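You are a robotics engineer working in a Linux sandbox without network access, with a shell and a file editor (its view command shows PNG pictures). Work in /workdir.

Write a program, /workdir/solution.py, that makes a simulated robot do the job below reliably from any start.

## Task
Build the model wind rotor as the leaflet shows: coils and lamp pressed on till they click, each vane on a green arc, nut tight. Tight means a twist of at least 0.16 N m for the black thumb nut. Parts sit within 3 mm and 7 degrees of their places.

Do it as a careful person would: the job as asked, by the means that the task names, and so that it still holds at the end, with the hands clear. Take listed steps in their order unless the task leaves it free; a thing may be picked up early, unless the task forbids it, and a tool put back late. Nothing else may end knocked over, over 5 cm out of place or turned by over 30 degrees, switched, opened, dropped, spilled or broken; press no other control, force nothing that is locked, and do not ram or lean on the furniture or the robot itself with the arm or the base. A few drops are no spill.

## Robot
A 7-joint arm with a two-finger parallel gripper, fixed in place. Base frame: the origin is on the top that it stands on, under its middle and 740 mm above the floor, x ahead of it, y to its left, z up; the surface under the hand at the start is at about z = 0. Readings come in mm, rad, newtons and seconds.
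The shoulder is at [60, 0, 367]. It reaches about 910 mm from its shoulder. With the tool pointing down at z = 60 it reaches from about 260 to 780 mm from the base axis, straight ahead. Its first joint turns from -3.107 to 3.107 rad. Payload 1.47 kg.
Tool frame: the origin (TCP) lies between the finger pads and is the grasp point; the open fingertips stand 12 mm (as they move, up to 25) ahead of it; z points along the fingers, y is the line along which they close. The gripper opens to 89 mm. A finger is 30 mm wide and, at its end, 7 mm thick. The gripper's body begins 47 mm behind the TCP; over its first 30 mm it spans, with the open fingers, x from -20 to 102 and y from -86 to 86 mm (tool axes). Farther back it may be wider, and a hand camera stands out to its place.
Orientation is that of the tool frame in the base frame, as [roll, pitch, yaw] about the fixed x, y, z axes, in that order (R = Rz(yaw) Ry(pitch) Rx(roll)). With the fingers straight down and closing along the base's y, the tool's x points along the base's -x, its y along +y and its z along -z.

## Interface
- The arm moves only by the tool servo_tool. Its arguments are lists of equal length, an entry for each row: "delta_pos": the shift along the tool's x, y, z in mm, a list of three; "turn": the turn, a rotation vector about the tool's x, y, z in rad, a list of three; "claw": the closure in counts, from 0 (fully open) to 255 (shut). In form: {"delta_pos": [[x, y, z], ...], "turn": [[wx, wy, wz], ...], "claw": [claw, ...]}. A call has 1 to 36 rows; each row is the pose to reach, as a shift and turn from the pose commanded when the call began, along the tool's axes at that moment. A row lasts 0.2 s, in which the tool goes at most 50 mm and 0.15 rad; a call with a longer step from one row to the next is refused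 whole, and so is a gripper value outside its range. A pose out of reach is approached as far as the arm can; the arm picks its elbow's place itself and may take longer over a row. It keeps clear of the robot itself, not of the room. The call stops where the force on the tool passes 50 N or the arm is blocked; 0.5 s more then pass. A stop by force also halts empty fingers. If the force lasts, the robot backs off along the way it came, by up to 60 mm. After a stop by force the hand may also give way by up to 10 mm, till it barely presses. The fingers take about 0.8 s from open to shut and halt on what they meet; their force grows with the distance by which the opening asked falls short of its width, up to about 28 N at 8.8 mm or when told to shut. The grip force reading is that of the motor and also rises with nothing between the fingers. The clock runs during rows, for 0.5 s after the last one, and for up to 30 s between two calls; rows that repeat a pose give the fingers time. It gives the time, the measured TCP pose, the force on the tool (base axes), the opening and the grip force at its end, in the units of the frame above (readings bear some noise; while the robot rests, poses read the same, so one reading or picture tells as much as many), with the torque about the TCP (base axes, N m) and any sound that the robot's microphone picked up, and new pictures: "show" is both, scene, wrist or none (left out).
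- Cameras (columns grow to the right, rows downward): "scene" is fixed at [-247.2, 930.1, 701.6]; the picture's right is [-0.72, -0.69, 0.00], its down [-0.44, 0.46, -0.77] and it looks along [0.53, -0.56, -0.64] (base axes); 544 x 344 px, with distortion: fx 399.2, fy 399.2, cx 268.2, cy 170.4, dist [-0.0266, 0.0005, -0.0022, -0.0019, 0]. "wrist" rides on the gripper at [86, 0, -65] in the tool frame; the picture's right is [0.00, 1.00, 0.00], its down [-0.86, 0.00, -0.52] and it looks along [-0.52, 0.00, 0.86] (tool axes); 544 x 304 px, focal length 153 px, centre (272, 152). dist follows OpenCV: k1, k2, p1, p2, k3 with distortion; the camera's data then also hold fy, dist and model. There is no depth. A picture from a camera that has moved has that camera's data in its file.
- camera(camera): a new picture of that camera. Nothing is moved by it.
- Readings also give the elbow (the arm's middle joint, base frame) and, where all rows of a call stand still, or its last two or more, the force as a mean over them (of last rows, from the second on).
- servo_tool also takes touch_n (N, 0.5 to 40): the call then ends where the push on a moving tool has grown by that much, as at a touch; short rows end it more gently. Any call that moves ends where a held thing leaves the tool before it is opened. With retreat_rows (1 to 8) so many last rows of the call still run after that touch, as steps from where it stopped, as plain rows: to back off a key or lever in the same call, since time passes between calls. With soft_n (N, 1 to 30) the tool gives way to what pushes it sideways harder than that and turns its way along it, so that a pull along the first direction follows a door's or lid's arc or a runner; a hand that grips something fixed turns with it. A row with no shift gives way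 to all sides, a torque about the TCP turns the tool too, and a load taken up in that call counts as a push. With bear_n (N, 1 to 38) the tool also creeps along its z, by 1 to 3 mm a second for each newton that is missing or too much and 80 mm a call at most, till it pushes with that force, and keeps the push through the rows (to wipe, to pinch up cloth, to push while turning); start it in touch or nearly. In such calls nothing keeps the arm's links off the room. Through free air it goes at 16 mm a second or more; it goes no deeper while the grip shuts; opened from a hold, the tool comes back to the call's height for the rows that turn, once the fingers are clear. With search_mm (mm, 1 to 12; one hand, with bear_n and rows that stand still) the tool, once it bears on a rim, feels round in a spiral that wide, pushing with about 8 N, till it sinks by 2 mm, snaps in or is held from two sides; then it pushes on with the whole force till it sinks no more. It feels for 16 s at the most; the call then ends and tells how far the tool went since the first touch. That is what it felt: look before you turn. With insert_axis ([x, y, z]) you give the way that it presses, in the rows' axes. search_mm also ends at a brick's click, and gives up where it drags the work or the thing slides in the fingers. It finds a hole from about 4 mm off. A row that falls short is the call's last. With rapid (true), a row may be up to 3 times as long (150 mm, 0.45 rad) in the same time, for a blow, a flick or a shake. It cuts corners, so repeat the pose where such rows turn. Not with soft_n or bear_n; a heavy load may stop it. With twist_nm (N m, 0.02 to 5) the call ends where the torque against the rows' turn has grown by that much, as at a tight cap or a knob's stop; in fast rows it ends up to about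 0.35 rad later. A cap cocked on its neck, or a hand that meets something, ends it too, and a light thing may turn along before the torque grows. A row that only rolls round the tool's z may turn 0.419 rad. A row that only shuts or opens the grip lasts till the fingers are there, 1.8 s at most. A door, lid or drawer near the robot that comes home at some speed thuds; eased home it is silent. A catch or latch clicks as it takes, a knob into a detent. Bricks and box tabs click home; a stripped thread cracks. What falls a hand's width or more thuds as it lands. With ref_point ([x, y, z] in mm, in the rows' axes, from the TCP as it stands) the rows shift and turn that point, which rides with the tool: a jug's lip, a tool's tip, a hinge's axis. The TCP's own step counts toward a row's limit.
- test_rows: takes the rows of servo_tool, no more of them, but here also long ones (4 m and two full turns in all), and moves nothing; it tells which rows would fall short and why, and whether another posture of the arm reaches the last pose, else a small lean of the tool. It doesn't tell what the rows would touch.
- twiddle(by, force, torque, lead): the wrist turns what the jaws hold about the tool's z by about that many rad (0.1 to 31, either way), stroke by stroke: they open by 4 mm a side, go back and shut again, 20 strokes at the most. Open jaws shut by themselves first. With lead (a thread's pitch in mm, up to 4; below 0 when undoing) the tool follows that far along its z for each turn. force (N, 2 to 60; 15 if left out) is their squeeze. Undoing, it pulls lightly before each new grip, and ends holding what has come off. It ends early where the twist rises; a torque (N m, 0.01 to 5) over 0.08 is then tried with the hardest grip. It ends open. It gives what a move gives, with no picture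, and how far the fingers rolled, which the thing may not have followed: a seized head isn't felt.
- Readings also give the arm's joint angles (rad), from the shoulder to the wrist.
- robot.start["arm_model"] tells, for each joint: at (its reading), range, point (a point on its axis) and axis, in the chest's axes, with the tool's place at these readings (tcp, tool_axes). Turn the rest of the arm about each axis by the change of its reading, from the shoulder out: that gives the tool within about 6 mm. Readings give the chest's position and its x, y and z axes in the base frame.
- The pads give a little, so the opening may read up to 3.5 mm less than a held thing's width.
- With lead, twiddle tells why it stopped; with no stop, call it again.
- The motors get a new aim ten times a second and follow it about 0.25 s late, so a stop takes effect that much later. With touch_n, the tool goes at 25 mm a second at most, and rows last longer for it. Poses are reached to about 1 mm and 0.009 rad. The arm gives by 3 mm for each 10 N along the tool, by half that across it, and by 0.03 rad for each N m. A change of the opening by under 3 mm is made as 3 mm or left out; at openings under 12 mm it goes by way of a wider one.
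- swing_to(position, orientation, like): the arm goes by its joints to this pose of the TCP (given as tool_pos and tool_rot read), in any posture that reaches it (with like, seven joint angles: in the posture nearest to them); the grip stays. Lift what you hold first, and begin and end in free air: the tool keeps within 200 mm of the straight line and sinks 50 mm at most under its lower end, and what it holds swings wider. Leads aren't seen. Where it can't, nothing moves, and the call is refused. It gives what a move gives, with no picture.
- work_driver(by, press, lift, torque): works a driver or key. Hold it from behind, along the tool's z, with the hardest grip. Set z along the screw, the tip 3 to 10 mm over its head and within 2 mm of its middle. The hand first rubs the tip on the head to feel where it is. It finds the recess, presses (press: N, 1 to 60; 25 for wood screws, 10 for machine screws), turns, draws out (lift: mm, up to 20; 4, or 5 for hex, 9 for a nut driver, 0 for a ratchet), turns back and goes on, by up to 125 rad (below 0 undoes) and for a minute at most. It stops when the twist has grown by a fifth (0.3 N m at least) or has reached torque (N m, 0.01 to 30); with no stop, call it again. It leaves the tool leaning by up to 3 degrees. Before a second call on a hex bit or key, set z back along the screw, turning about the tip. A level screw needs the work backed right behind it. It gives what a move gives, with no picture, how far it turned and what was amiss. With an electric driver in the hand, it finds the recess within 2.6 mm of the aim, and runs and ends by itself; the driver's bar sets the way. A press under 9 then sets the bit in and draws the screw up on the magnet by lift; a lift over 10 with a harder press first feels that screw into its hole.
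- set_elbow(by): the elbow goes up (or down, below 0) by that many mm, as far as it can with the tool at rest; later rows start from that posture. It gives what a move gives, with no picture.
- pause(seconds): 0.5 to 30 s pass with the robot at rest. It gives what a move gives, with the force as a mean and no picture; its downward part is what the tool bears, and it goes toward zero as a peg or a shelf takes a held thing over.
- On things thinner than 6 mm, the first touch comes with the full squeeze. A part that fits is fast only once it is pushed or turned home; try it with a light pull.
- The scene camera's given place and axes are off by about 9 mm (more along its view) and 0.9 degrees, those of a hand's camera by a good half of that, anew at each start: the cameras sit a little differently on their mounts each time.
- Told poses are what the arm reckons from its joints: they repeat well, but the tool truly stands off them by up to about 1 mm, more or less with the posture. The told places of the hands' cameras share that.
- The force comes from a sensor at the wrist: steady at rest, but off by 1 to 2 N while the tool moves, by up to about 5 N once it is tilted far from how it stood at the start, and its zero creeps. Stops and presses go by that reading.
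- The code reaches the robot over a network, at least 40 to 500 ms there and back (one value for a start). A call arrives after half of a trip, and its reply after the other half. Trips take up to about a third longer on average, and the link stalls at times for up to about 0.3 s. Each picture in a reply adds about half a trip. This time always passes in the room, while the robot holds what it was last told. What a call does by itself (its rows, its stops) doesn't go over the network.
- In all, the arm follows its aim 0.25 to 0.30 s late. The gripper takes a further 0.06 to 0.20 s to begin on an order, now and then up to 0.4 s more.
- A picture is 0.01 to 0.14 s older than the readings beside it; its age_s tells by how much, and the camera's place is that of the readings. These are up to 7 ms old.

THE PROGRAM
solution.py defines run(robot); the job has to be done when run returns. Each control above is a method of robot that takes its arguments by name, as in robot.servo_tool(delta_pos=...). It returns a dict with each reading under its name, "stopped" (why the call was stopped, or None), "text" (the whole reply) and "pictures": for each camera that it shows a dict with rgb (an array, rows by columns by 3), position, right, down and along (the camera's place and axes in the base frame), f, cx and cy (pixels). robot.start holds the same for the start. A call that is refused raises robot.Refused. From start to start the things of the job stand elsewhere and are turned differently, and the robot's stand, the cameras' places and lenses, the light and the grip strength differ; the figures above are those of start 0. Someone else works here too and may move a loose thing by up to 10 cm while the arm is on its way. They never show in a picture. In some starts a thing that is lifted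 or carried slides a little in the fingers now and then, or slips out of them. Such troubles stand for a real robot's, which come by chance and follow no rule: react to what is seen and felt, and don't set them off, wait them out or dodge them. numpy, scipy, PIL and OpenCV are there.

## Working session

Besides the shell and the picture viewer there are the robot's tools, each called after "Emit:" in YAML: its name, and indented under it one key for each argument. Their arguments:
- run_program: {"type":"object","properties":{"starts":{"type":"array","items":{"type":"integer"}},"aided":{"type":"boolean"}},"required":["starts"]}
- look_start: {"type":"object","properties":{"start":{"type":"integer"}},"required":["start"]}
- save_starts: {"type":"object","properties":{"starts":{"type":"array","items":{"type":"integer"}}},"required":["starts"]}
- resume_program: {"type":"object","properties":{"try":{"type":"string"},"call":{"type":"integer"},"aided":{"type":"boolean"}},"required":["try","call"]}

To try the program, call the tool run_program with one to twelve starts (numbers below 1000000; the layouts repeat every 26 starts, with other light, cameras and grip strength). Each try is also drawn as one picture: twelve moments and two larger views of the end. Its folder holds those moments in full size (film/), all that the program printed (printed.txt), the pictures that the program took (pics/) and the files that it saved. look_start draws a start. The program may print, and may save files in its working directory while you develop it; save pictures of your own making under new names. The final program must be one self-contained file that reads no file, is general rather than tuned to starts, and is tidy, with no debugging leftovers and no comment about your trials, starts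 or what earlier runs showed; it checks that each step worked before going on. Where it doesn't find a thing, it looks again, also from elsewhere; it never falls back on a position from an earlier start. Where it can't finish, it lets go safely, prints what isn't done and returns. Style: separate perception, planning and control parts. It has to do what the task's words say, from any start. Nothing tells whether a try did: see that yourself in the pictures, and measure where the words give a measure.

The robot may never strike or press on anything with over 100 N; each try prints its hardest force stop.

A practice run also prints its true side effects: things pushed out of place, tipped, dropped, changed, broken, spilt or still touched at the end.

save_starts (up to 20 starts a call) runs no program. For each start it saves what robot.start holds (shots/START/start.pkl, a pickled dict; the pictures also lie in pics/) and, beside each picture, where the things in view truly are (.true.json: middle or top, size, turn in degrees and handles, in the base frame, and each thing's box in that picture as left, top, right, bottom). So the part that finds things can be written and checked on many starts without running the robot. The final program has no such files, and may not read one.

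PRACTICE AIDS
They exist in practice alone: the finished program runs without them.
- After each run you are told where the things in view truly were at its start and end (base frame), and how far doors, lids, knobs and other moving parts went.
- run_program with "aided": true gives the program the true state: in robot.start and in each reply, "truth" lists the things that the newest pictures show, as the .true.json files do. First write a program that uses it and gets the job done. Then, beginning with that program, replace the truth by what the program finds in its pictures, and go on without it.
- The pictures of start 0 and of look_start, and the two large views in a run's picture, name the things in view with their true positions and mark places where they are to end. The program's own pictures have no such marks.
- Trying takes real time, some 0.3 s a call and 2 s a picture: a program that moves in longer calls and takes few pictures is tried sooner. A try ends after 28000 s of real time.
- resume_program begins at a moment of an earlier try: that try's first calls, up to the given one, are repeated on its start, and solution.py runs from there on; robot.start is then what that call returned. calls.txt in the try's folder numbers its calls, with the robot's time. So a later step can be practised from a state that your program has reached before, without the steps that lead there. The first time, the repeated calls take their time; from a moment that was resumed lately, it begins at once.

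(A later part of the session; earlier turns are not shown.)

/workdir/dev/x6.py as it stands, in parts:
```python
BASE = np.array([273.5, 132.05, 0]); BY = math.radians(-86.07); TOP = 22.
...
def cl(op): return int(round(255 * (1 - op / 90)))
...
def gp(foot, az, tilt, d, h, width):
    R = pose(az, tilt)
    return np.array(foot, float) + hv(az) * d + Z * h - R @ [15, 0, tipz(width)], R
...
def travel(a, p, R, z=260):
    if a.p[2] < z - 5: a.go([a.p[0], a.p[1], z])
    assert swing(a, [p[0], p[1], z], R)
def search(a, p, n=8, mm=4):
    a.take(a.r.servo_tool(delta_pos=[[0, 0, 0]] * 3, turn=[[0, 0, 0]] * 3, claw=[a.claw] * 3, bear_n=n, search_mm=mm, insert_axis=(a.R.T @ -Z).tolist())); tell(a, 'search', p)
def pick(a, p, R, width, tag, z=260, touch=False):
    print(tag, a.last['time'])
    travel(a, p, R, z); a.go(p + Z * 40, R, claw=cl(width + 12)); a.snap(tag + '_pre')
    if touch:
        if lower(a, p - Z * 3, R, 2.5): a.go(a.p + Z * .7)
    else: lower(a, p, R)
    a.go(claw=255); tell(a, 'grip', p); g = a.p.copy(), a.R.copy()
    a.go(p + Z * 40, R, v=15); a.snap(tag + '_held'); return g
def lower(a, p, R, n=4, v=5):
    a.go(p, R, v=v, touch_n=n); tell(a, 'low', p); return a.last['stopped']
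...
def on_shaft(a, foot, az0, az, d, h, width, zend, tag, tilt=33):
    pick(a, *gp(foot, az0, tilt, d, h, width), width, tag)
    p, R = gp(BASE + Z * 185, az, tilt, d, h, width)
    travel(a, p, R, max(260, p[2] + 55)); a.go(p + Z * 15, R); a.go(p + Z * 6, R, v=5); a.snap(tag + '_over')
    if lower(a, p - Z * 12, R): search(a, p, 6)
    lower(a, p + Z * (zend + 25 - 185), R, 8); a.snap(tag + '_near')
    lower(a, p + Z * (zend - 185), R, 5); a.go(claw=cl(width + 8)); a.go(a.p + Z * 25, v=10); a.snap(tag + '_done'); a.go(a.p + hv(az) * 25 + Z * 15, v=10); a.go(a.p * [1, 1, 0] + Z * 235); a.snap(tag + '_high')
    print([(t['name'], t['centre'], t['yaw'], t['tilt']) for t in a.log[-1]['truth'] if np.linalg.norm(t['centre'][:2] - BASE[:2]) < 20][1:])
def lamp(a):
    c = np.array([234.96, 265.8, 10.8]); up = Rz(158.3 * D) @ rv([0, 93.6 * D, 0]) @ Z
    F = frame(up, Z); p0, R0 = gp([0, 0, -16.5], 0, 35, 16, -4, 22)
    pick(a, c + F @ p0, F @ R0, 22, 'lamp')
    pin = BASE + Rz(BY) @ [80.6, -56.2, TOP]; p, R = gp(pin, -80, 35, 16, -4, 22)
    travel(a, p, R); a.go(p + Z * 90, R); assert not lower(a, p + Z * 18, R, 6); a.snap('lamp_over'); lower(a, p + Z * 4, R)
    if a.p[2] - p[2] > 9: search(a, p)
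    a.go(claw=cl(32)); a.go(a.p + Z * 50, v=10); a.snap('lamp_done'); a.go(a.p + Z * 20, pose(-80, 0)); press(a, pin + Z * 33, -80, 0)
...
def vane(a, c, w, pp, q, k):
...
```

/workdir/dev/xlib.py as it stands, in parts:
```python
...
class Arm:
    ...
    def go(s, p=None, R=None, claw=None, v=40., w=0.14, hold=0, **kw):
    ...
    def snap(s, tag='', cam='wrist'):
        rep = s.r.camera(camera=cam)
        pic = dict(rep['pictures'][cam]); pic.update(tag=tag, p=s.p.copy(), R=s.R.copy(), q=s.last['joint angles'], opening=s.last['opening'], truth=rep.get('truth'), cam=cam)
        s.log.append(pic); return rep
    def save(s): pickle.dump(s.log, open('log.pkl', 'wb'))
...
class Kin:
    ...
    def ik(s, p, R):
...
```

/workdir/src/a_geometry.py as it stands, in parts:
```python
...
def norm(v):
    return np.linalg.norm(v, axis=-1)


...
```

```bash
cd /workdir && cat dev/core0.py && cat dev/ba.py
```

```text
import sys; sys.path.insert(0,'/workdir/src')
from a_geometry import *
ANY, DARK, LIGHT, GREEN = range(4)

class Edge:
    """A crease or a printed line: points with their tangents and the way that leads outward."""
    def __init__(self, points, tangents, outward, cue=ANY):
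        self.fixed, self.cue = np.stack(np.broadcast_arrays(points, tangents, outward), 1), cue
    def seen_from(self, eye):
        return self.fixed

def circle(radius, z, at=(0, 0), cue=ANY, span=(0, 2 * math.pi), step=2.0):
    count = max(12, min(90, int(radius * (span[1] - span[0]) / step)))
    out = heading(span[0] + (np.arange(count) + 0.5) / count * (span[1] - span[0]))
    return Edge(out * radius + [at[0], at[1], z], np.cross(EZ, out), out, cue)

def line(a, b, outward, cue=ANY, step=2.5):
    a, b = np.array(a, float), np.array(b, float)
    count = max(2, int(norm(b - a) / step))
    return Edge(a + np.outer((np.arange(count) + 0.5) / count, b - a), unit(b - a), np.array(outward, float), cue)

class Flank:
    """The two outlines of a cylinder or cone, which depend on where the eye is."""
    def __init__(self, foot, head, at=(0, 0), cue=ANY, step=2.5):
        foot, head = np.array(foot, float), np.array(head, float)
        count = max(2, int(norm(head - foot) / step))
        self.profile = foot + np.outer((np.arange(count) + 0.5) / count, head - foot)
        self.slope, self.at, self.cue = unit(head - foot), np.array([at[0], at[1], 0.0]), cue
    def seen_from(self, eye):
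        eye = eye - self.at
        (radius, z), (dr, dz) = self.profile[0], self.slope
        cosine = (radius * dz - (z - eye[2]) * dr) / (dz * max(norm(eye[:2]), 1e-6))
        if abs(cosine) >= 1:
            return np.zeros((0, 3, 3))
        sides = []
        for sign in (-1, 1):
            out = heading(azimuth(eye) + sign * math.acos(cosine))
            points = self.at + np.outer(self.profile[:, 0], out) + np.outer(self.profile[:, 1], EZ)
            sides.append(np.stack(np.broadcast_arrays(points, out * dr + EZ * dz, out * dz - EZ * dr), 1))
        return np.concatenate(sides)

def sample(image, uv):
    flat = uv.reshape(-1, 2).astype(np.float32)
    n = len(flat); w = 1024
    flat = np.concatenate([flat, np.zeros((-n % w, 2), np.float32)]).reshape(-1, w, 2)
    got = cv2.remap(image, flat, None, cv2.INTER_CUBIC, borderMode=cv2.BORDER_REPLICATE)
    return got.reshape((-1,) + image.shape[2:])[:n].reshape(uv.shape[:-1] + image.shape[2:])
def hand_solids(op):
    h = op / 2; tip = math.sqrt(55**2 - (h - 8.9)**2) - 30
    S = [Box((-25, -55, -150), (32, 55, -44))]
    for s in (-1, 1):
        S += [Box((-17, s * (h - 1.5), tip - 42), (17, s * (h + 15), tip + 2)), Box((-17, s * (h - 2), -90), (17, s * (h + 48), tip - 36))]
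    return S
from core0 import *
import pickle
from scipy.optimize import least_squares
np.set_printoptions(precision=2,suppress=True,linewidth=170)
L=pickle.load(open('/workdir/runs/006_start10/log.pkl','rb'))
for l in L:
    l['T']=make_pose(l['position'],Rotation.from_matrix(np.column_stack([l['right'],l['down'],l['along']])).as_matrix())
    l['tool']=make_pose(l['p'],l['R']); l['im']=l['rgb'].astype('f4')
def square(h,z,hy=None,step=2.5):
    hy=hy or h
    return [line((h,-hy+2,z),(h,hy-2,z),EX,step=hy/5.5),line((-h,-hy+2,z),(-h,hy-2,z),-EX,step=hy/5.5),line((-h+2,hy,z),(h-2,hy,z),EY,step=h/5.5),line((-h+2,-hy,z),(h-2,-hy,z),-EY,step=h/5.5)]
def C(r,z,at=(0,0),n=24,cue=ANY,span=(0,2*np.pi)):
    out=heading(span[0]+(np.arange(n)+.5)/n*(span[1]-span[0])); return Edge(out*r+[at[0],at[1],z],np.cross(EZ,out),out,cue)
def Ln(a,b,o,n=8,cue=ANY): return line(a,b,o,cue,step=norm(np.subtract(a,b))/(n+.5))
def F(a,b,at=(0,0),n=6,cue=ANY): return Flank(a,b,at,cue,step=norm(np.subtract(a,b))/(n+.5))
def square(h,z,hy=None,n=8):
    hy=hy or h
    return [Ln((s*h,-hy+2,z),(s*h,hy-2,z),s*EX,n) for s in (1,-1)]+[Ln((-h+2,s*hy,z),(h-2,s*hy,z),s*EY,n) for s in (1,-1)]
def cam(P,i):
    T=L[i]['T']@make_pose([P['cx'],P['cy'],P['cz']],rotation(np.array([P['ca'],P['cb'],P['cc']])*DEG))
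    if f'v{i}x' in P: T=make_pose(T[:3,3]+[P[f'v{i}{k}'] for k in 'xyz'],rotation(np.array([P[f'v{i}{k}'] for k in 'abc'])*DEG)@T[:3,:3])
    return T
def proj(P,T,X):
    c=carry(inverse(T),X); x=c[...,:2]/c[...,2:]
    return x*(1+P['k1']/100*(x**2).sum(-1,keepdims=True))*P['f']+[271.5+P['u0'],151.5+P['v0']]
def contour(P,model,i):
    pose,edges,solids=model(P); T=cam(P,i); eye=carry(inverse(pose),T[:3,3])
    parts=[e.seen_from(eye) for e in edges]
    parts=[p if len(p) else np.full((2*len(e.profile),3,3),np.nan) for p,e in zip(parts,edges)]
    return pose,T,eye,np.concatenate(parts),np.concatenate([[e.cue]*len(p) for p,e in zip(parts,edges)]),solids
def match(P,model,i,reach):
    pose,T,eye,E,cue,solids=contour(P,model,i); l=L[i]
    ok=np.isfinite(E[:,0,0]); E=np.nan_to_num(E)
    for s in solids: ok&=~s.hides(E[:,0],eye,0.25)
    X=carry(pose,E[:,0]); ti=inverse(l['tool'])
    for s in hand_solids(l['opening']): ok&=~s.hides(carry(ti,X),carry(ti,T[:3,3]),0)
    u=proj(P,T,X); t=unit(proj(P,T,carry(pose,E[:,0]+.1*E[:,1]))-u); n=t[:,::-1]*[1,-1]
    n*=np.sign(((proj(P,T,carry(pose,E[:,0]+.1*E[:,2]))-u)*n).sum(1))[:,None]
    ok&=(u[:,0]>4)&(u[:,0]<540)&(u[:,1]>4)&(u[:,1]<300)
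    s=np.arange(-reach-.75,reach+.76,.25)
    pr=sum(sample(l['im'],u[:,None]+n[:,None]*s[:,None]+t[:,None]*k) for k in (-.6,0,.6))/3
    d=pr[:,4:]-pr[:,:-4]; s=s[2:-2]
    g=norm(d)/1.73; g=np.where((cue==DARK)[:,None],d.mean(-1),g); g=np.where((cue==GREEN)[:,None],d[...,0]-d[...,1]*.75,g)
    k=g[:,1:-1].argmax(1)+1; r=np.arange(len(k)); a,b,c=g[r,k-1],g[r,k],g[r,k+1]
    ok&=(b>=a)&(b>=c)&(b>6)
    off=s[k]+.25*.5*(a-c)/np.minimum(a-2*b+c,-1e-6)
    return ok,u+n*off[:,None],n,np.minimum(b/25,1),u
def solve(P,obs,free,reaches=(3,2,1.5),vs=0.4,verbose=True):
    free=list(free); sig={}
    if vs:
        for i in sorted({i for m,i in obs}):
            for k in 'xyzabc': P.setdefault(f'v{i}{k}',0.); free.append(f'v{i}{k}'); sig[f'v{i}{k}']=vs if k in 'xyz' else .05
    for reach in reaches:
        M=[match(P,m,i,reach) for m,i in obs]
        def one(Q,j):
            (m,i),(ok,u,n,w,_)=obs[j],M[j]
            pose,T,eye,E,cue,_=contour(Q,m,i)
            return np.nan_to_num(((proj(Q,T,carry(pose,E[ok,0]))-u[ok])*n[ok]).sum(1))
        for it in range(2):
            H=np.diag([1/sig.get(k,20)**2 for k in free]); b=np.array([P[k]/sig[k]**2 if k in sig else 0 for k in free]); R=[]
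            for j,(m,i) in enumerate(obs):
                class Spy(dict):
                    used=set()
                    def __getitem__(s,k): s.used.add(k); return dict.__getitem__(s,k)
                S=Spy(P); r=one(S,j); R.append(r); w=M[j][3][M[j][0]]**2/(1+(r/(reach/5))**2)**2/.5**2
                J=np.zeros((len(r),len(free)))
                for c,k in enumerate(free):
                    if k in S.used: Q=dict(P); Q[k]+=.01; J[:,c]=(one(Q,j)-r)/.01
                H+=J.T@(J*w[:,None]); b=b+J.T@(w*r)
            dx=-np.linalg.solve(H,b)
            for k,d in zip(free,dx): P[k]+=d
    sd=np.sqrt(np.diag(np.linalg.inv(H)))
    if verbose:
        print('med res %.3f'%np.median(np.abs(np.concatenate(R))),' '.join('%s=%.2f(%.2f)'%(k,P[k],s) for k,s in zip(free,sd) if k not in sig))
        if vs: print('  views',{i:np.round([P[f'v{i}{k}'] for k in 'xyz'],1).tolist() for i in sorted({i for m,i in obs})})
def show(P,obs,name='v/a.png',size=360,n=5):
    ims=[]
    for m,i in obs:
        ok,u,nn,w,u0=match(P,m,i,1.5); 
        if not ok.any(): continue
        lo,hi=u0[ok].min(0)-6,u0[ok].max(0)+6; c=(lo+hi)/2; s=size/(hi-lo).max()
        im=cv2.warpAffine(L[i]['rgb'][...,::-1].copy(),np.array([[s,0,size/2-s*c[0]],[0,s,size/2-s*c[1]]]),(size,size),flags=cv2.INTER_CUBIC)
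        im=(255*(im/255.)**.7).astype('u1')
        for p in u0[ok]: cv2.circle(im,tuple(np.round((p-c)*s+size/2).astype(int).tolist()),1,(0,0,255),-1)
        ims.append(im)
    while len(ims)%n: ims.append(ims[0]*0)
    cv2.imwrite('/workdir/'+name,np.vstack([np.hstack(ims[i:i+n]) for i in range(0,len(ims),n)]))
def fp(P,k): return flat_pose([P[k+'x'],P[k+'y'],P[k+'z']],P.get(k+'w',0)*DEG if k+'w' not in P else P[k+'w']*DEG)
def holes(P,k): return [C(P[k+'h'],P[k+'t'],heading(j*np.pi/2+P[k+'o'+r]*DEG)*P[k+r],12) for j in range(4) for r in '12']
def green(P): return fp(P,'g'),[C(P['gR'],P['gt'],n=80),C(P['gr'],P['gH']),C(P['gb'],P['gH'],n=12)]+holes(P,'g'),[Rod(P['gr']+.2,0,P['gH'])]
def white(P): return fp(P,'w'),[C(P['wR'],P['wt'],n=80)]+square(P['ws'],P['wH'])+square(P['wi'],P['wH'])+holes(P,'w'),[Box((-P['ws'],-P['ws'],0),(P['ws'],P['ws'],P['wH']))]
def disc(P): return fp(P,'d'),[C(P['dR'],P['dt'],n=60),C(P['db'],P['dH'],n=12)]+square(P['ds'],P['dH'])+square(P['ds'],P['dt'])+[C(P['dm'],P['dt2'],heading(j*np.pi/4+P['do']*DEG)*P['dM'],16) for j in range(8)],[Box((-P['ds'],-P['ds'],0),(P['ds'],P['ds'],P['dH']))]
def ring(k):
    return lambda P:(fp(P,k),[C(P[k+'R'],P[k+'H']),C(P[k+'b'],P[k+'H'],n=12),C(P[k+'R'],0),F((P[k+'R'],1),(P[k+'R'],P[k+'H']-1))],[Rod(P[k+'R'],-1,P[k+'H'])])
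def base(P):
    E=square(P['Bl'],P['Bt'],P['Bb'],20)+[F((P['Bs'],P['Bt']+3),(P['Bs'],165),n=30),F((P['Bs2'],173),(P['Bs2'],181),n=4),C(P['Bs3'],P['BH'],n=12)]; S=[Rod(3.5,0,181)]
    for at in [(a*P['Bp'],b*P['Bp']) for a in (1,-1) for b in (1,-1)]+[(P['Blx'],P['Bly'])]:
        E+=[C(P['Br'],P['Bh'],at,12),C(P['Br'],P['Bt'],at,12),F((P['Br'],P['Bt']+1),(P['Br'],P['Bh']-1),at,4)]; S.append(Rod(P['Br'],0,P['Bh'],at))
    return fp(P,'B'),E,S
def free6(P,k): return make_pose([P[k+'x'],P[k+'y'],P[k+'z']],rotation(EZ*P[k+'w']*DEG)@rotation(EY*(90+P[k+'p'])*DEG)@rotation(EZ*P[k+'q']*DEG))
def vane(k):
    def m(P):
        c,r,h,s=P['Vc'],P['Vr'],P['Vh'],P['Vs']; R=P['VR']; E=[];S=[]
        for x in (-c,c):
            E.append(F((r,-h+2),(r,h-2),(x,0),16,GREEN)); S.append(Rod(r,-h,h,(x,0)))
            E+=[F((P['Vp'],h+.7),(P['Vp'],h+3),(x,0),2,GREEN),F((P['Vp'],-h-3),(P['Vp'],-h-.7),(x,0),2,GREEN)]
            E+=[Ln((x-.5,0,e*P['Vt']),(x+.5,0,e*P['Vt']),e*EZ,2,GREEN) for e in (1,-1)]
        E.append(F((R,-h+2),(R,h-2),(0,s-R),16,GREEN))
        for e in (1,-1):
            a=C(R-1,e*h,(0,s-R),12,GREEN,(np.pi/2-.7,np.pi/2+.7)); a.fixed[:,2]=e*EZ; E.append(a)
        for j in np.linspace(-1.1,1.1,7): S.append(Box((R-2.2,-4,-h),(R-.4,4,h),flat_pose((0,s-R,0),np.pi/2+j)))
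        class Cut:
            def hides(self,p,e,k): return (p[:,1]<4)&(np.abs(np.hypot(p[:,0],p[:,1]-s+R)-R)<1e-6)
        return free6(P,k),E,S+[Cut()]
    return m
def lamp(P):
    return free6(P,'l'),[F((P['lR'],-15),(P['lR'],P['lm']-1)),C(P['lR'],-16.5),C(P['lb'],-16.5,n=12),C(P['lR'],P['lm']),F((P['l1'],P['lm']+1),(P['l2'],9)),F((P['l2'],10),(P['l3'],P['lH'])),C(P['l3'],P['lH'])],[Rod(P['lR'],-16.5,P['lm']),Rod(P['l2'],-5,9),Rod(P['l3'],0,P['lH'])]
def holder(k):
    return lambda P:(fp(P,k),[C(P['Hh'],P['Ht'],(s*P['Hc'],0),12,DARK) for s in (1,-1)]+[Ln((s*P['Hl'],-6,P['Ht']),(s*P['Hl'],18,P['Ht']),s*EX) for s in (1,-1)]+[Ln((-24,P[y],P['Ht']),(24,P[y],P['Ht']),EY) for y in ('Ha','Hb')],[])
def onz(P,i,uv,z):
    T=cam(P,i); r=T[:3,:3]@np.r_[(np.array(uv)-[271.5,151.5])/P['f'],1]; return T[:3,3]+r*(z-T[2,3])/r[2]
def ortho(P,i,c,rad,z,s=2):
    g=np.arange(-rad,rad,1/s); X,Y=np.meshgrid(g,-g); W=np.stack([X+c[0],Y+c[1],X*0+z],-1)
    im=sample(L[i]['rgb'],proj(P,cam(P,i),W))[...,::-1].copy()
    for x in range(int(c[0]-rad)//20*20,int(c[0]+rad),20):
        cv2.putText(im,str(x),(int((x-c[0]+rad)*s)-10,10),0,.3,(0,255,255))
        for y in range(int(c[1]-rad)//20*20,int(c[1]+rad),20):
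            cv2.circle(im,(int((x-c[0]+rad)*s),int((c[1]+rad-y)*s)),1,(0,0,255),-1); cv2.putText(im,str(y),(0,int((c[1]+rad-y)*s)+3),0,.3,(0,255,255))
    return im
```

```bash
cd /workdir && cat dev/xlib.py && cat dev/x6.py && cat dev/vw.py
```

```text
import math, pickle, time
import numpy as np
import cv2
from scipy.spatial.transform import Rotation as Rot

def unit(v):
    v = np.asarray(v, float); return v / np.linalg.norm(v)
def rv(v): return Rot.from_rotvec(v).as_matrix()
def Rz(a): return rv([0, 0, a])
def down(yaw=0.0):
    return Rz(yaw) @ np.diag([-1., 1, -1])
def frame(z, x):
    z = unit(z); x = np.asarray(x, float); x = unit(x - z * (x @ z)); return np.column_stack([x, np.cross(z, x), z])

class Arm:
    def __init__(s, robot):
        s.r = robot; s.claw = 0; s.log = []; s.take(robot.start)
        if s.last['opening'] < 85: s.claw = 255 if s.last['gripper_force'] > 10 else int(round((89 - s.last['opening']) / 89 * 255))
    def take(s, rep):
        s.last = rep
        if 'tool_pos' in rep:
            s.p = np.array(rep['tool_pos'], float); s.R = Rot.from_euler('xyz', rep['tool_rot']).as_matrix()
        return rep
    def go(s, p=None, R=None, claw=None, v=40., w=0.14, hold=0, **kw):
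        p = s.p if p is None else np.asarray(p, float); R = s.R if R is None else R
        if claw is not None: s.claw = claw
        while True:
            d = s.R.T @ (p - s.p); t = Rot.from_matrix(s.R.T @ R).as_rotvec()
            n = max(1, int(math.ceil(max(np.linalg.norm(d) / v, np.linalg.norm(t) / w))))
            fr = [(i + 1) / n for i in range(n)] + [1.] * hold
            more = len(fr) > 36; fr = fr[:36]
            rep = s.take(s.r.servo_tool(delta_pos=[(d * f).tolist() for f in fr], turn=[(t * f).tolist() for f in fr], claw=[int(s.claw)] * len(fr), **kw))
            if not more or rep['stopped']: break
        if rep['stopped'] and 'as was asked' not in rep['stopped']: print('STOP', rep['stopped'])
        return rep
    def snap(s, tag='', cam='wrist'):
        rep = s.r.camera(camera=cam)
        pic = dict(rep['pictures'][cam]); pic.update(tag=tag, p=s.p.copy(), R=s.R.copy(), q=s.last['joint angles'], opening=s.last['opening'], truth=rep.get('truth'), cam=cam)
        s.log.append(pic); return rep
    def save(s): pickle.dump(s.log, open('log.pkl', 'wb'))
    def say(s, tag=''):
        l = s.last; print(tag, 't', l['time'], 'p', l['tool_pos'], 'r', l['tool_rot'], 'F', l['ft_force'], 'T', l['torque'], 'o', l['opening'], 'g', l['gripper_force'], l['stopped'])

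class Kin:
    def __init__(s, start):
        m = start['arm_model']; C = np.array(start['chest axes'], float).T; o = np.array(start['chest position'], float)
        s.at = np.array(m['at']); s.rng = np.array(m['range'])
        s.pt = np.array(m['point']) @ C.T + o; s.ax = np.array([unit(a) for a in m['axis']]) @ C.T
        s.tcp = C @ np.array(m['tcp']) + o
        s.R0 = Rot.from_matrix(C @ np.array(m['tool_axes']).T).as_matrix()
    def fk(s, q):
        R = np.eye(3); t = np.zeros(3); P = []; A = []
        Rs = Rot.from_rotvec(s.ax * (np.asarray(q) - s.at)[:, None]).as_matrix()
        for i in range(7):
            P.append(R @ s.pt[i] + t); A.append(R @ s.ax[i])
            t = t + R @ (s.pt[i] - Rs[i] @ s.pt[i]); R = R @ Rs[i]
        return R @ s.tcp + t, R @ s.R0, np.array(P), np.array(A)
    def ik(s, p, R):
        w = np.asarray(p) - R[:, 2] * 250
        q = np.array([math.atan2(w[1], w[0] - 60), 0.2, 0, 2.2, 0, 1.0, 0.])
        idx = [0, 1, 3, 4, 5]
        for it in range(60):
            pp, RR, P, A = s.fk(q)
            e = np.r_[(p - pp) / 300, np.cross(RR[:, 2], R[:, 2])]
            if np.linalg.norm(e) < 1e-4: break
            z = RR[:, 2]
            J = np.hstack([np.cross(A, pp - P) / 300, A - np.outer(A @ z, z)]).T[:, idx]
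            dq = np.linalg.solve(J.T @ J + 1e-4 * np.eye(5), J.T @ e)
            q[idx] += dq * min(1, 0.4 / np.abs(dq).max())
        else: return None
        q[6] = math.atan2(RR[:, 1] @ R[:, 0], RR[:, 0] @ R[:, 0])
        return q

def swing(a, p, R):
    q = a.kin.ik(np.asarray(p, float), R)
    if q is None: print('no ik', p); return False
    try:
        a.take(a.r.swing_to(position=list(map(float, p)), orientation=Rot.from_matrix(R).as_euler('xyz').tolist(), like=np.clip(q, a.kin.rng[:, 0], a.kin.rng[:, 1]).tolist()))
    except a.r.Refused as e:
        print('refused', e); return False
    if a.last['stopped']: print('STOP', a.last['stopped'])
    return True
def pose(camaz, tilt=0.):
    """camera on side camaz (deg); tilt>0 leans the hand toward the camera's side."""
    c, t = math.radians(camaz), math.radians(tilt)
    h = np.array([math.cos(c), math.sin(c), 0])
    return frame(-h * math.sin(t) - np.array([0, 0, math.cos(t)]), h * math.cos(t) - np.array([0, 0, math.sin(t)]))
def things(rep, name): return [t for t in rep['truth'] if name in t['name']]
BASE = np.array([273.5, 132.05, 0]); BY = math.radians(-86.07); TOP = 22.
def tipz(op): return math.sqrt(55**2 - (op / 2 - 8.9)**2) - 29.5
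def cl(op): return int(round(255 * (1 - op / 90)))
def hv(az): return np.array([math.cos(math.radians(az)), math.sin(math.radians(az)), 0])
Z = np.array([0, 0, 1.]); D = math.pi / 180
def gp(foot, az, tilt, d, h, width):
    R = pose(az, tilt)
    return np.array(foot, float) + hv(az) * d + Z * h - R @ [15, 0, tipz(width)], R
def extra(a):
    keys = ('time', 'tool_', 'ft_', 'torque', 'opening', 'gripper_f', 'joint', 'elbow', 'chest', 'mean f', 'stops so')
    return [l[:260] for l in a.last['text'].split('\n') if not l.startswith(keys) and 'as was asked' not in l] or ''
def tell(a, tag, p): print(' ', tag, np.round(a.p - p, 1), a.last['ft_force'], a.last['opening'], extra(a))
def travel(a, p, R, z=260):
    if a.p[2] < z - 5: a.go([a.p[0], a.p[1], z])
    assert swing(a, [p[0], p[1], z], R)
def search(a, p, n=8, mm=4):
    a.take(a.r.servo_tool(delta_pos=[[0, 0, 0]] * 3, turn=[[0, 0, 0]] * 3, claw=[a.claw] * 3, bear_n=n, search_mm=mm, insert_axis=(a.R.T @ -Z).tolist())); tell(a, 'search', p)
def pick(a, p, R, width, tag, z=260, touch=False):
    print(tag, a.last['time'])
    travel(a, p, R, z); a.go(p + Z * 40, R, claw=cl(width + 12)); a.snap(tag + '_pre')
    if touch:
        if lower(a, p - Z * 3, R, 2.5): a.go(a.p + Z * .7)
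    else: lower(a, p, R)
    a.go(claw=255); tell(a, 'grip', p); g = a.p.copy(), a.R.copy()
    a.go(p + Z * 40, R, v=15); a.snap(tag + '_held'); return g
def lower(a, p, R, n=4, v=5):
    a.go(p, R, v=v, touch_n=n); tell(a, 'low', p); return a.last['stopped']
def push(a, p):
    for i in range(7):
        a.take(a.r.servo_tool(delta_pos=[(a.R.T @ Z * -2).tolist()], turn=[[0, 0, 0]], claw=[255])); tell(a, 'push', p)
        if 'click' in a.last['text']: print({k: v for k, v in a.last.items() if 'click' in str(v) and k != 'text'}); break
        if a.last['ft_force'][2] > 34: break
    a.go(a.p + Z * a.last['ft_force'][2] * .3)
def press(a, top, az, tilt):
    p, R = gp(top, az, tilt, 0 if tilt else 15, 0, 0)
    a.go(p + Z * 15, R, v=10); a.go(claw=255); lower(a, p - Z, R); push(a, p); a.go(p + Z * 25, R); a.snap('pressed')
def coil(a, foot, az0, k, az):
    pick(a, *gp(foot, az0, 20, 12, 2, 26), 26, 'coil')
    pin = BASE + Rz(BY + math.pi / 4 + k * math.pi / 2) @ [37.2, 0, TOP]
    p, R = gp(pin, az, 20, 12, 2, 26)
    travel(a, p, R); a.go(p + Z * 110, R); assert not lower(a, p + Z * 18, R, 6); a.snap('coil_over'); lower(a, p - Z * 2, R)
    if a.p[2] - p[2] > 8: search(a, p)
    if k != 1: push(a, p)
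    a.go(claw=cl(34)); a.go(a.p + Z * 30); a.snap('coil_done')
    if k == 1: press(a, pin + Z * 18, az, 20)
def on_shaft(a, foot, az0, az, d, h, width, zend, tag, tilt=33):
    pick(a, *gp(foot, az0, tilt, d, h, width), width, tag)
    p, R = gp(BASE + Z * 185, az, tilt, d, h, width)
    travel(a, p, R, max(260, p[2] + 55)); a.go(p + Z * 15, R); a.go(p + Z * 6, R, v=5); a.snap(tag + '_over')
    if lower(a, p - Z * 12, R): search(a, p, 6)
    lower(a, p + Z * (zend + 25 - 185), R, 8); a.snap(tag + '_near')
    lower(a, p + Z * (zend - 185), R, 5); a.go(claw=cl(width + 8)); a.go(a.p + Z * 25, v=10); a.snap(tag + '_done'); a.go(a.p + hv(az) * 25 + Z * 15, v=10); a.go(a.p * [1, 1, 0] + Z * 235); a.snap(tag + '_high')
    print([(t['name'], t['centre'], t['yaw'], t['tilt']) for t in a.log[-1]['truth'] if np.linalg.norm(t['centre'][:2] - BASE[:2]) < 20][1:])
def lamp(a):
    c = np.array([234.96, 265.8, 10.8]); up = Rz(158.3 * D) @ rv([0, 93.6 * D, 0]) @ Z
    F = frame(up, Z); p0, R0 = gp([0, 0, -16.5], 0, 35, 16, -4, 22)
    pick(a, c + F @ p0, F @ R0, 22, 'lamp')
    pin = BASE + Rz(BY) @ [80.6, -56.2, TOP]; p, R = gp(pin, -80, 35, 16, -4, 22)
    travel(a, p, R); a.go(p + Z * 90, R); assert not lower(a, p + Z * 18, R, 6); a.snap('lamp_over'); lower(a, p + Z * 4, R)
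    if a.p[2] - p[2] > 9: search(a, p)
    a.go(claw=cl(32)); a.go(a.p + Z * 50, v=10); a.snap('lamp_done'); a.go(a.p + Z * 20, pose(-80, 0)); press(a, pin + Z * 33, -80, 0)
def run(robot):
    a = Arm(robot); a.kin = Kin(robot.start)
    try:
        coil(a, [204.2, 405.5, 6], 70, 0, -41)
        coil(a, [96, 476, 0], 70, 1, 49)
        coil(a, [62, 343, 0], 70, 2, 120)
        coil(a, [227, 559, 6], 170, 3, -100)
        on_shaft(a, [274.1, 559.4, 6], 90, 4, 14, 4, 22, TOP + 16, 'bearing')
        on_shaft(a, [287.35, -227.7, 6], -89.2, 4, 15, 10, 22, TOP + 21 - 3, 'disc')
        on_shaft(a, [209.1, -105.5, 6], .7, 4, 15, 7.5, 32, TOP + 29 - 3, 'white')
        on_shaft(a, [427.4, -250.4, 6], -80, 4, 16, 40, 18, TOP + 49 - 3, 'tube')
        vane(a, [372.48, 433, 24.5], -61.9, -3.2, -66.5, 0)
        vane(a, [354.37, 300.31, 10.36], -18.4, -.17, 106.7, 1)
    finally:
        a.save()
def vane(a, c, w, pp, q, k):
    V = Rz(w * D) @ rv([0, (90 + pp) * D, 0]) @ Rz(q * D); c = np.array(c)
    s = np.sign(V[2, 1]); along = V[:, 2]; n = rv(along * (-9 * D if k else 0)) @ V[:, 1] * s
    R = frame(along - n, along + n); p = c - along * 22 - n * (3 if k else 9) - R @ [-15, 0, tipz(43)]
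    gp_, gR = pick(a, p, R, 43, 'vane', touch=bool(k))
    Rv, pv = gR.T @ V, gR.T @ (c - gp_)
    H = np.array([340.37, 505.7, 14.7])
    y = np.array([-s, 0, 0.]); W = np.column_stack([np.cross(y, -Z), y, -Z])
    R = W @ Rv.T; p = H + Z * 43 - R @ pv
    travel(a, p, R, 200); a.go(p + Z * 30, R); lower(a, p + Z * 10, R); a.snap('vane_over'); lower(a, p - Z * 2, R, 3)
    if a.p[2] - p[2] > 2.5: search(a, p, 5)
    a.snap('vane_in'); a.go(claw=cl(55)); a.go(a.p + Z * 50, v=15); a.snap('vane_stood')
    print([(t['centre'], t['yaw'], t['tilt']) for t in things(a.log[-1], 'vane')])
    R = pose(90, 0); p = H + y * 5.25 + Z * (86 - 22 + 25)
    pick(a, p, R, 20, 'upvane', 200)
    wy = things(a.log[-1], 'white'); print(wy)
    Rv, pv = R.T @ W, R.T @ (H + Z * 43 - p)
    az = 4 + 90 * k; y = hv(az + 90); W = np.column_stack([np.cross(y, -Z), y, -Z])
    R = W @ Rv.T; p = BASE + hv(az) * 46 + Z * (57 + 43) - R @ pv
    if not swing(a, [p[0], p[1], 330], R) if a.go(a.p * [1, 1, 0] + Z * 330) else 0: return
    a.go(p + Z * 70, R); lower(a, p + Z * 10, R); a.snap('upvane_over'); lower(a, p - Z * 2, R, 3)
    if a.p[2] - p[2] > 2.5: search(a, p, 4)
    a.snap('upvane_in'); a.go(claw=cl(28)); a.go(a.p + Z * 40, v=10); a.snap('upvane_done')
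    print([(t['centre'], t['yaw'], t['tilt']) for t in things(a.log[-1], 'vane') + things(a.log[-1], 'white')])
import sys; sys.path.insert(0,'/workdir/dev')
from xlib import *
np.set_printoptions(precision=2,suppress=True,linewidth=170)
def proj(l,X):
    d=np.asarray(X,float)-l['position']; z=d@l['along']
    return np.stack([l['cx']+l['f']*(d@l['right'])/z, l['cy']+l['f']*(d@l['down'])/z],-1)
def crop(l,X,rad,size=300,gamma=.7,label=''):
    u=proj(l,X); z=(np.asarray(X)-l['position'])@l['along']; r=rad*l['f']/z; s=size/(2*r)
    M=np.array([[s,0,size/2-s*(u[0]-.5)],[0,s,size/2-s*(u[1]-.5)]])
    im=cv2.warpAffine(l['rgb'][...,::-1].copy(),M,(size,size),flags=cv2.INTER_CUBIC)
    im=(255*(im/255.)**gamma).astype('u1'); cv2.putText(im,label,(2,12),0,.45,(0,255,255)); return im
def sheet(ims,n,name='v/a.png'):
    ims=list(ims)
    while len(ims)%n: ims.append(ims[0]*0)
    cv2.imwrite('/workdir/'+name,np.vstack([np.hstack(ims[i:i+n]) for i in range(0,len(ims),n)]))
```

View /workdir/start0/pics/000_scene.png

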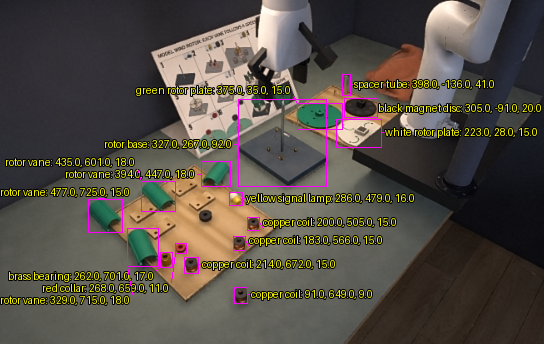

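View /workdir/start0/pics/000_wrist.png

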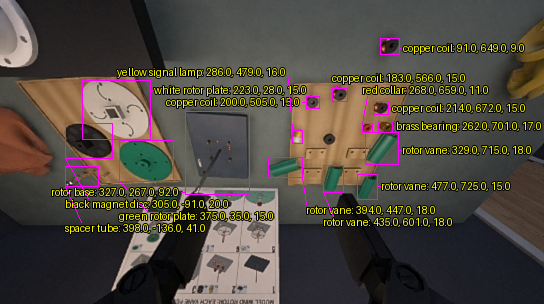

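```bash
cd /workdir && cut -c1-200 runs/009_start10/printed.txt | tail -40; tail -30 runs/009_start10/calls.txt | cut -c1-150; ls runs/009_start10; python3 -c "
import json,glob
for f in glob.glob('shots/10/pics/*.true.json'):
    for t in json.load(open(f))['things'] if isinstance(json.load(open(f)),dict) else json.load(open(f)): print(t)
    break
" | cut -c1-260
```

```text
  push [0.2 0.2 1. ] [-1.4, -1.4, 9.0] 25.6 
  push [0.4 0.3 0.7] [-2.2, -2.5, 15.5] 25.2 
  push [ 0.   0.8 -1.1] [-3.6, -1.3, 18.6] 24.1 
  push [ 0.   0.7 -1.8] [-3.5, -3.3, 24.7] 24.1 
  push [-0.2  1.  -1.8] [-2.8, -3.6, 23.6] 24.1 
  push [-0.5  0.6 -1.7] [0.0, -0.9, 1.9] 24.1 ['heard: snap', 'stopped in row 1: the force on the tool passed its limit at 50 N (the readings are from after the stop); the commanded pose is now the me
  push [-0.4  0.9 -1.8] [-2.1, -1.8, 9.4] 24.1 ['heard: pop']
coil 98.2
  low [0.1 0.8 0.3] [0.0, -0.1, 0.3] 37.2 
  grip [0.2 1.9 2.3] [-0.1, -0.3, 3.2] 25.6 
  low [ 0.6 -0.  92.4] [0.9, -0.9, -2.2] 25.6 ["out of reach, approached as far as the arm can: row 1 (row 1: the arm would meet the robot's body; short by 5.0 mm and 0.0 rad)"]
  low [  0.8  -0.  111.2] [0.9, -0.7, -1.7] 25.6 ["out of reach, approached as far as the arm can: row 1 (row 1: the arm would meet the robot's body; short by 4.0 mm and 0.0 rad)"]
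  search [ 0.6  0.5 29.6] [0.6, -0.7, -1.9] 25.6 
  push [ 0.5  0.4 27. ] [1.0, -1.1, -2.1] 25.6 
  push [ 0.4  0.7 24.8] [0.9, -0.9, -1.9] 25.6 
  push [ 0.5  0.6 23.7] [0.9, -0.9, -1.9] 25.6 
  push [ 0.4  0.6 21.1] [0.6, -0.9, -1.9] 25.6 
  push [ 0.3  0.4 18.7] [0.9, -1.0, -2.1] 25.6 
  push [ 0.3  0.7 18.1] [0.7, -0.9, -2.3] 25.6 
  push [-0.7 -0.2 15.4] [0.8, -1.2, -2.0] 25.6 
bearing 142.5
no ik [np.float64(274.1), np.float64(574.6863938357831), 260]
Traceback (most recent call last):
  File "solution.py", line 157, in run
    on_shaft(a, [274.1, 559.4, 6], 90, 4, 14, 4, 22, TOP + 16, 'bearing')
    ~~~~~~~~^^^^^^^^^^^^^^^^^^^^^^^^^^^^^^^^^^^^^^^^^^^^^^^^^^^^^^^^^^^^^
  File "solution.py", line 135, in on_shaft
    pick(a, *gp(foot, az0, tilt, d, h, width), width, tag)
    ~~~~^^^^^^^^^^^^^^^^^^^^^^^^^^^^^^^^^^^^^^^^^^^^^^^^^^
  File "solution.py", line 108, in pick
    travel(a, p, R, z); a.go(p + Z * 40, R, claw=cl(width + 12)); a.snap(tag + '_pre')
    ~~~~~~^^^^^^^^^^^^
  File "solution.py", line 103, in travel
    assert swing(a, [p[0], p[1], z], R)
           ~~~~~^^^^^^^^^^^^^^^^^^^^^^^
AssertionError
76 97.3 s servo_tool
77 98.2 s servo_tool
78 98.2 s camera
79 100.7 s servo_tool
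80 103.0 s swing_to
81 104.7 s servo_tool
82 104.8 s camera
83 107.1 s servo_tool
84 108.3 s servo_tool
85 109.6 s servo_tool
86 109.7 s camera
87 111.3 s servo_tool
88 115.6 s swing_to
89 117.9 s servo_tool
90 118.7 s servo_tool
91 118.8 s camera
92 119.7 s servo_tool
93 132.5 s servo_tool
94 133.3 s servo_tool
95 134.1 s servo_tool
96 134.9 s servo_tool
97 135.9 s servo_tool
98 136.8 s servo_tool
99 137.6 s servo_tool
100 139.2 s servo_tool
101 140.1 s servo_tool
102 141.6 s servo_tool
103 142.5 s servo_tool
104 142.6 s camera
105 143.7 s servo_tool
calls.txt
film
film.png
log.pkl
pics
printed.txt
solution.py
{'name': 'rotor base', 'centre': [273.0, 132.0, 92.0], 'size': [200.0, 150.0, 185.0], 'yaw': -86.0, 'tilt': 0, 'foot_top_z': [0.0, 185.0], 'box': [162, 0, 272, 61]}
{'name': 'brass bearing', 'centre': [274.0, 559.0, 17.0], 'size': [22.0, 22.0, 21.0], 'yaw': -16.0, 'tilt': 0, 'foot_top_z': [6.0, 27.0], 'box': [427, 3, 450, 21]}
{'name': 'black magnet disc', 'centre': [287.0, -227.0, 20.0], 'size': [104.0, 104.0, 28.0], 'yaw': -89.0, 'tilt': 0, 'foot_top_z': [6.0, 34.0], 'box': [8, 0, 77, 53]}
{'name': 'white rotor plate', 'centre': [209.0, -105.0, 15.0], 'size': [144.0, 144.0, 18.0], 'yaw': -89.0, 'tilt': 0, 'foot_top_z': [6.0, 24.0], 'box': [65, 0, 125, 19]}
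{'name': 'green rotor plate', 'centre': [361.0, -103.0, 15.0], 'size': [144.0, 144.0, 18.0], 'yaw': -89.0, 'tilt': 0, 'foot_top_z': [6.0, 24.0], 'box': [86, 24, 158, 97]}
{'name': 'spacer tube', 'centre': [427.0, -250.0, 41.0], 'size': [18.0, 18.0, 71.0], 'yaw': 142.0, 'tilt': 0, 'foot_top_z': [6.0, 77.0], 'box': [40, 91, 84, 105]}
{'name': 'red collar', 'centre': [263.0, 496.0, 11.0], 'size': [22.0, 22.0, 9.0], 'yaw': 166.0, 'tilt': 0, 'foot_top_z': [6.0, 15.0], 'box': [398, 0, 413, 14]}
{'name': 'rotor vane', 'centre': [393.0, 601.0, 17.0], 'size': [44.0, 20.0, 97.0], 'yaw': 32.0, 'tilt': 82, 'foot_top_z': [-1.0, 35.0], 'box': [404, 59, 451, 98]}
{'name': 'rotor vane', 'centre': [422.0, 336.0, 18.0], 'size': [44.0, 20.0, 97.0], 'yaw': 90.0, 'tilt': 89, 'foot_top_z': [6.0, 29.0], 'box': [301, 71, 323, 113]}
{'name': 'rotor vane', 'centre': [374.0, 433.0, 20.0], 'size': [44.0, 20.0, 97.0], 'yaw': -150.0, 'tilt': 87, 'foot_top_z': [-1.0, 40.0], 'box': [335, 50, 385, 89]}
{'name': 'rotor vane', 'centre': [353.0, 299.0, 15.0], 'size': [44.0, 20.0, 97.0], 'yaw': -108.0, 'tilt': 90, 'foot_top_z': [-1.0, 31.0], 'box': [285, 32, 318, 85]}
{'name': 'copper coil', 'centre': [227.0, 559.0, 15.0], 'size': [26.0, 26.0, 18.0], 'yaw': -2.0, 'tilt': 0, 'foot_top_z': [6.0, 24.0]}
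{'name': 'copper coil', 'centre': [96.0, 476.0, 9.0], 'size': [26.0, 26.0, 18.0], 'yaw': -55.0, 'tilt': 0, 'foot_top_z': [0.0, 18.0]}
{'name': 'copper coil', 'centre': [204.0, 405.0, 15.0], 'size': [26.0, 26.0, 18.0], 'yaw': -91.0, 'tilt': 0, 'foot_top_z': [6.0, 24.0]}
{'name': 'copper coil', 'centre': [62.0, 343.0, 9.0], 'size': [26.0, 26.0, 18.0], 'yaw': -55.0, 'tilt': 0, 'foot_top_z': [0.0, 18.0]}
{'name': 'yellow signal lamp', 'centre': [235.0, 266.0, 10.0], 'size': [22.0, 22.0, 33.0], 'yaw': -118.0, 'tilt': 94, 'foot_top_z': [-5.0, 25.0]}
```

```bash
cd /workdir && python3 -c "
import pickle
P=pickle.load(open('dev/P4.pkl','rb'))
print({k:round(float(v),2) for k,v in P.items() if not (k[0]=='v' and k[1].isdigit())})"
```

```text
{'cx': -8.99, 'cy': -0.07, 'cz': -1.65, 'ca': -0.27, 'cb': -0.42, 'cc': -0.01, 'f': 152.76, 'k1': -0.32, 'u0': 0.0, 'gx': 361.6, 'gy': -103.41, 'gz': 6.0, 'gw': -89.14, 'gR': 72.06, 'gt': 6.16, 'gr': 13.69, 'gH': 18.0, 'gb': 4.42, 'gh': 3.18, 'g1': 29.01, 'g2': 63.21, 'go1': 0.0, 'go2': 0.0, 'wx': 209.1, 'wy': -105.47, 'wz': 6.0, 'ww': -89.3, 'wR': 72.63, 'wt': 6.06, 'ws': 15.85, 'wi': 11.33, 'wH': 18.0, 'wh': 3.09, 'w1': 29.19, 'w2': 63.44, 'wo1': 0.05, 'wo2': 0.0, 'dx': 287.35, 'dy': -227.74, 'dz': 6.0, 'dw': -89.22, 'dR': 52.04, 'dt': 7.95, 'dt2': 8.59, 'ds': 11.21, 'dH': 28.0, 'db': 4.07, 'dm': 9.36, 'dM': 37.08, 'do': 22.5, 'rx': 263.0, 'ry': 496.33, 'rz': 6.0, 'rR': 10.77, 'rH': 9.0, 'rb': 4.66, 'bx': 274.08, 'by': 559.42, 'bz': 6.0, 'bR': 10.69, 'bH': 21.0, 'bb': 4.75, 'kx': 204.18, 'ky': 405.53, 'kz': 6.0, 'kR': 12.81, 'kH': 18.0, 'kb': 4.88, 'Bx': 273.54, 'By': 132.03, 'Bz': 0.0, 'Bw': -86.07, 'Bl': 100.0, 'Bb': 75.0, 'Bt': 19.37, 'Bs': 3.67, 'Bs2': 3.34, 'Bs3': 3.17, 'BH': 184.53, 'Bp': 26.42, 'Blx': 80.63, 'Bly': -56.11, 'Br': 2.89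, 'Bh': 30.66, 'Vc': 17.09, 'Vr': 4.37, 'Vh': 43.14, 'Vs': 15.0, 'VR': 18.0, 'Vp': 2.74, 'Vt': 48.65, 'ux': 354.37, 'uy': 300.31, 'uz': 10.36, 'uw': -18.4, 'up': -0.17, 'uq': 106.69, 'tx': 372.48, 'ty': 433.0, 'tz': 24.51, 'tw': -61.89, 'tp': -3.22, 'tq': 113.51, 'lx': 234.96, 'ly': 265.81, 'lz': 10.82, 'lw': 158.27, 'lp': 3.58, 'lq': 0.0, 'lR': 10.64, 'lm': -2.05, 'lb': 3.96, 'l1': 9.61, 'l2': 9.13, 'l3': 5.33, 'lH': 15.14, 'nx': 298.02, 'ny': 349.35, 'nz': 6.0, 'nR': 14.79, 'nH': 15.11, 'nb': 4.25, 'sx': 427.36, 'sy': -250.37, 'sz': 6.0, 'sR': 8.73, 'sH': 70.84, 'sb': 4.48, 'Hh': 3.42, 'Ht': 8.68, 'Hc': 17.04, 'Hl': 28.3, 'Ha': -10.2, 'Hb': 22.33, 'hx': 340.31, 'hy': 385.47, 'hz': 6.0, 'hw': -89.92, 'ix': 340.37, 'iy': 505.68, 'iz': 6.0, 'iw': -90.1, 'jx': 410.61, 'jy': 505.77, 'jz': 6.0, 'jw': -90.12}
```

```bash
cd /workdir && python3 - <<'E'
s=open('dev/x6.py').read()
i=s.index('def run(robot):'); j=s.index('def vane(a')
s=s[:i]+s[j:]+'''
def near(a, names=None):
    print('   truth', [(t['name'][:9], t['centre'], t['yaw'], t['tilt']) for t in a.log[-1]['truth'] if np.linalg.norm(t['centre'][:2] - BASE[:2]) < 110][1:])
def top_on(a, foot, az0, az, h, width, zend, tag, release=True):
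    pick(a, *gp(foot, az0, 0, 15, h, width), width, tag)
    p, R = gp(BASE + Z * 185, az, 0, 15, h, width)
    travel(a, p, R, 290); a.go(p + Z * 25, R, v=20); lower(a, p + Z * 6, R); a.snap(tag + '_over')
    if not release: return p, R
    if lower(a, p - Z * 7, R): search(a, p, 5)
    if lower(a, p + Z * (zend - 185), R, 5): print('  short', a.p[2] - p[2] - zend + 185)
    a.snap(tag + '_near'); near(a)
    a.go(claw=cl(width + 10)); a.go(a.p + Z * 45, v=10); a.snap(tag + '_done'); near(a)
def run(robot):
    a = Arm(robot); a.kin = Kin(robot.start)
    try:
        r = robot.test_rows(delta_pos=[[0, 0, 100], [0, 900, 100]], turn=[[0, 0, 0]] * 2, claw=[0, 0]); print(r)
        r = robot.test_rows(delta_pos=[[0, 0, 100], [0, 50, 100]], turn=[[0, 0, 0], [0, 0, 1.]], claw=[0, 0]); print(r)
        lamp(a); near(a)
        on_shaft(a, [274.1, 559.4, 6], -30, 4, 14, 4, 22, TOP + 16, 'bearing')
        on_shaft(a, [287.35, -227.7, 6], -89.2, 4, 15, 10, 22, TOP + 21 - 3, 'disc')
        on_shaft(a, [209.1, -105.5, 6], .7, 4, 15, 7.5, 32, TOP + 29 - 3, 'white')
        on_shaft(a, [427.4, -250.4, 6], -80, 4, 16, 40, 18, TOP + 49 - 3, 'tube')
        vane(a, [372.48, 433, 24.5], -61.9, -3.2, -66.5, 0)
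    finally:
        a.save()
'''
open('dev/x7.py','w').write(s)
E
cat dev/xlib.py dev/x7.py > solution.py; python3 -c "
import solution as s, pickle, numpy as np
k=s.Kin(pickle.load(open('shots/10/start.pkl','rb')))
for az in (-30,-50,-70,170,200):
    p,R=s.gp([274.1,559.4,6],az,33,14,4,22); print(az,k.ik(p,R),k.ik(p*[1,1,0]+[0,0,260],R))
"
```

```text
-30 [1.01509846 0.92605368 0.         1.58000726 0.81624782 0.84390687
 0.9174989 ] [0.9846265  0.51398085 0.         1.61141812 0.63952818 1.14536072
 1.19865515]
-50 [1.06370747 0.83416177 0.         1.7745022  1.10092962 0.60713296
 0.9822427 ] [1.02272417 0.37004432 0.         1.85770732 0.74652569 0.86355043
 1.41140562]
-70 [1.14677769 0.78537551 0.         1.87762498 1.46570116 0.39245302
 0.99897853] [1.09962648 0.26818111 0.         2.04069041 0.82155244 0.57512863
 1.67547663]
170 [ 1.39102281  0.91559584  0.          1.6015687  -0.84002001  0.82048873
 -0.92627004] [ 1.42241145  0.49868245  0.          1.63726065 -0.65010758  1.11872733
 -1.21848814]
200 [ 1.29924816  0.79973092  0.          1.84740436 -1.3077293   0.47696914
 -0.99985247] [ 1.34475255  0.3036193   0.          1.97396471 -0.7982464   0.69242266
 -1.55996049]
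```

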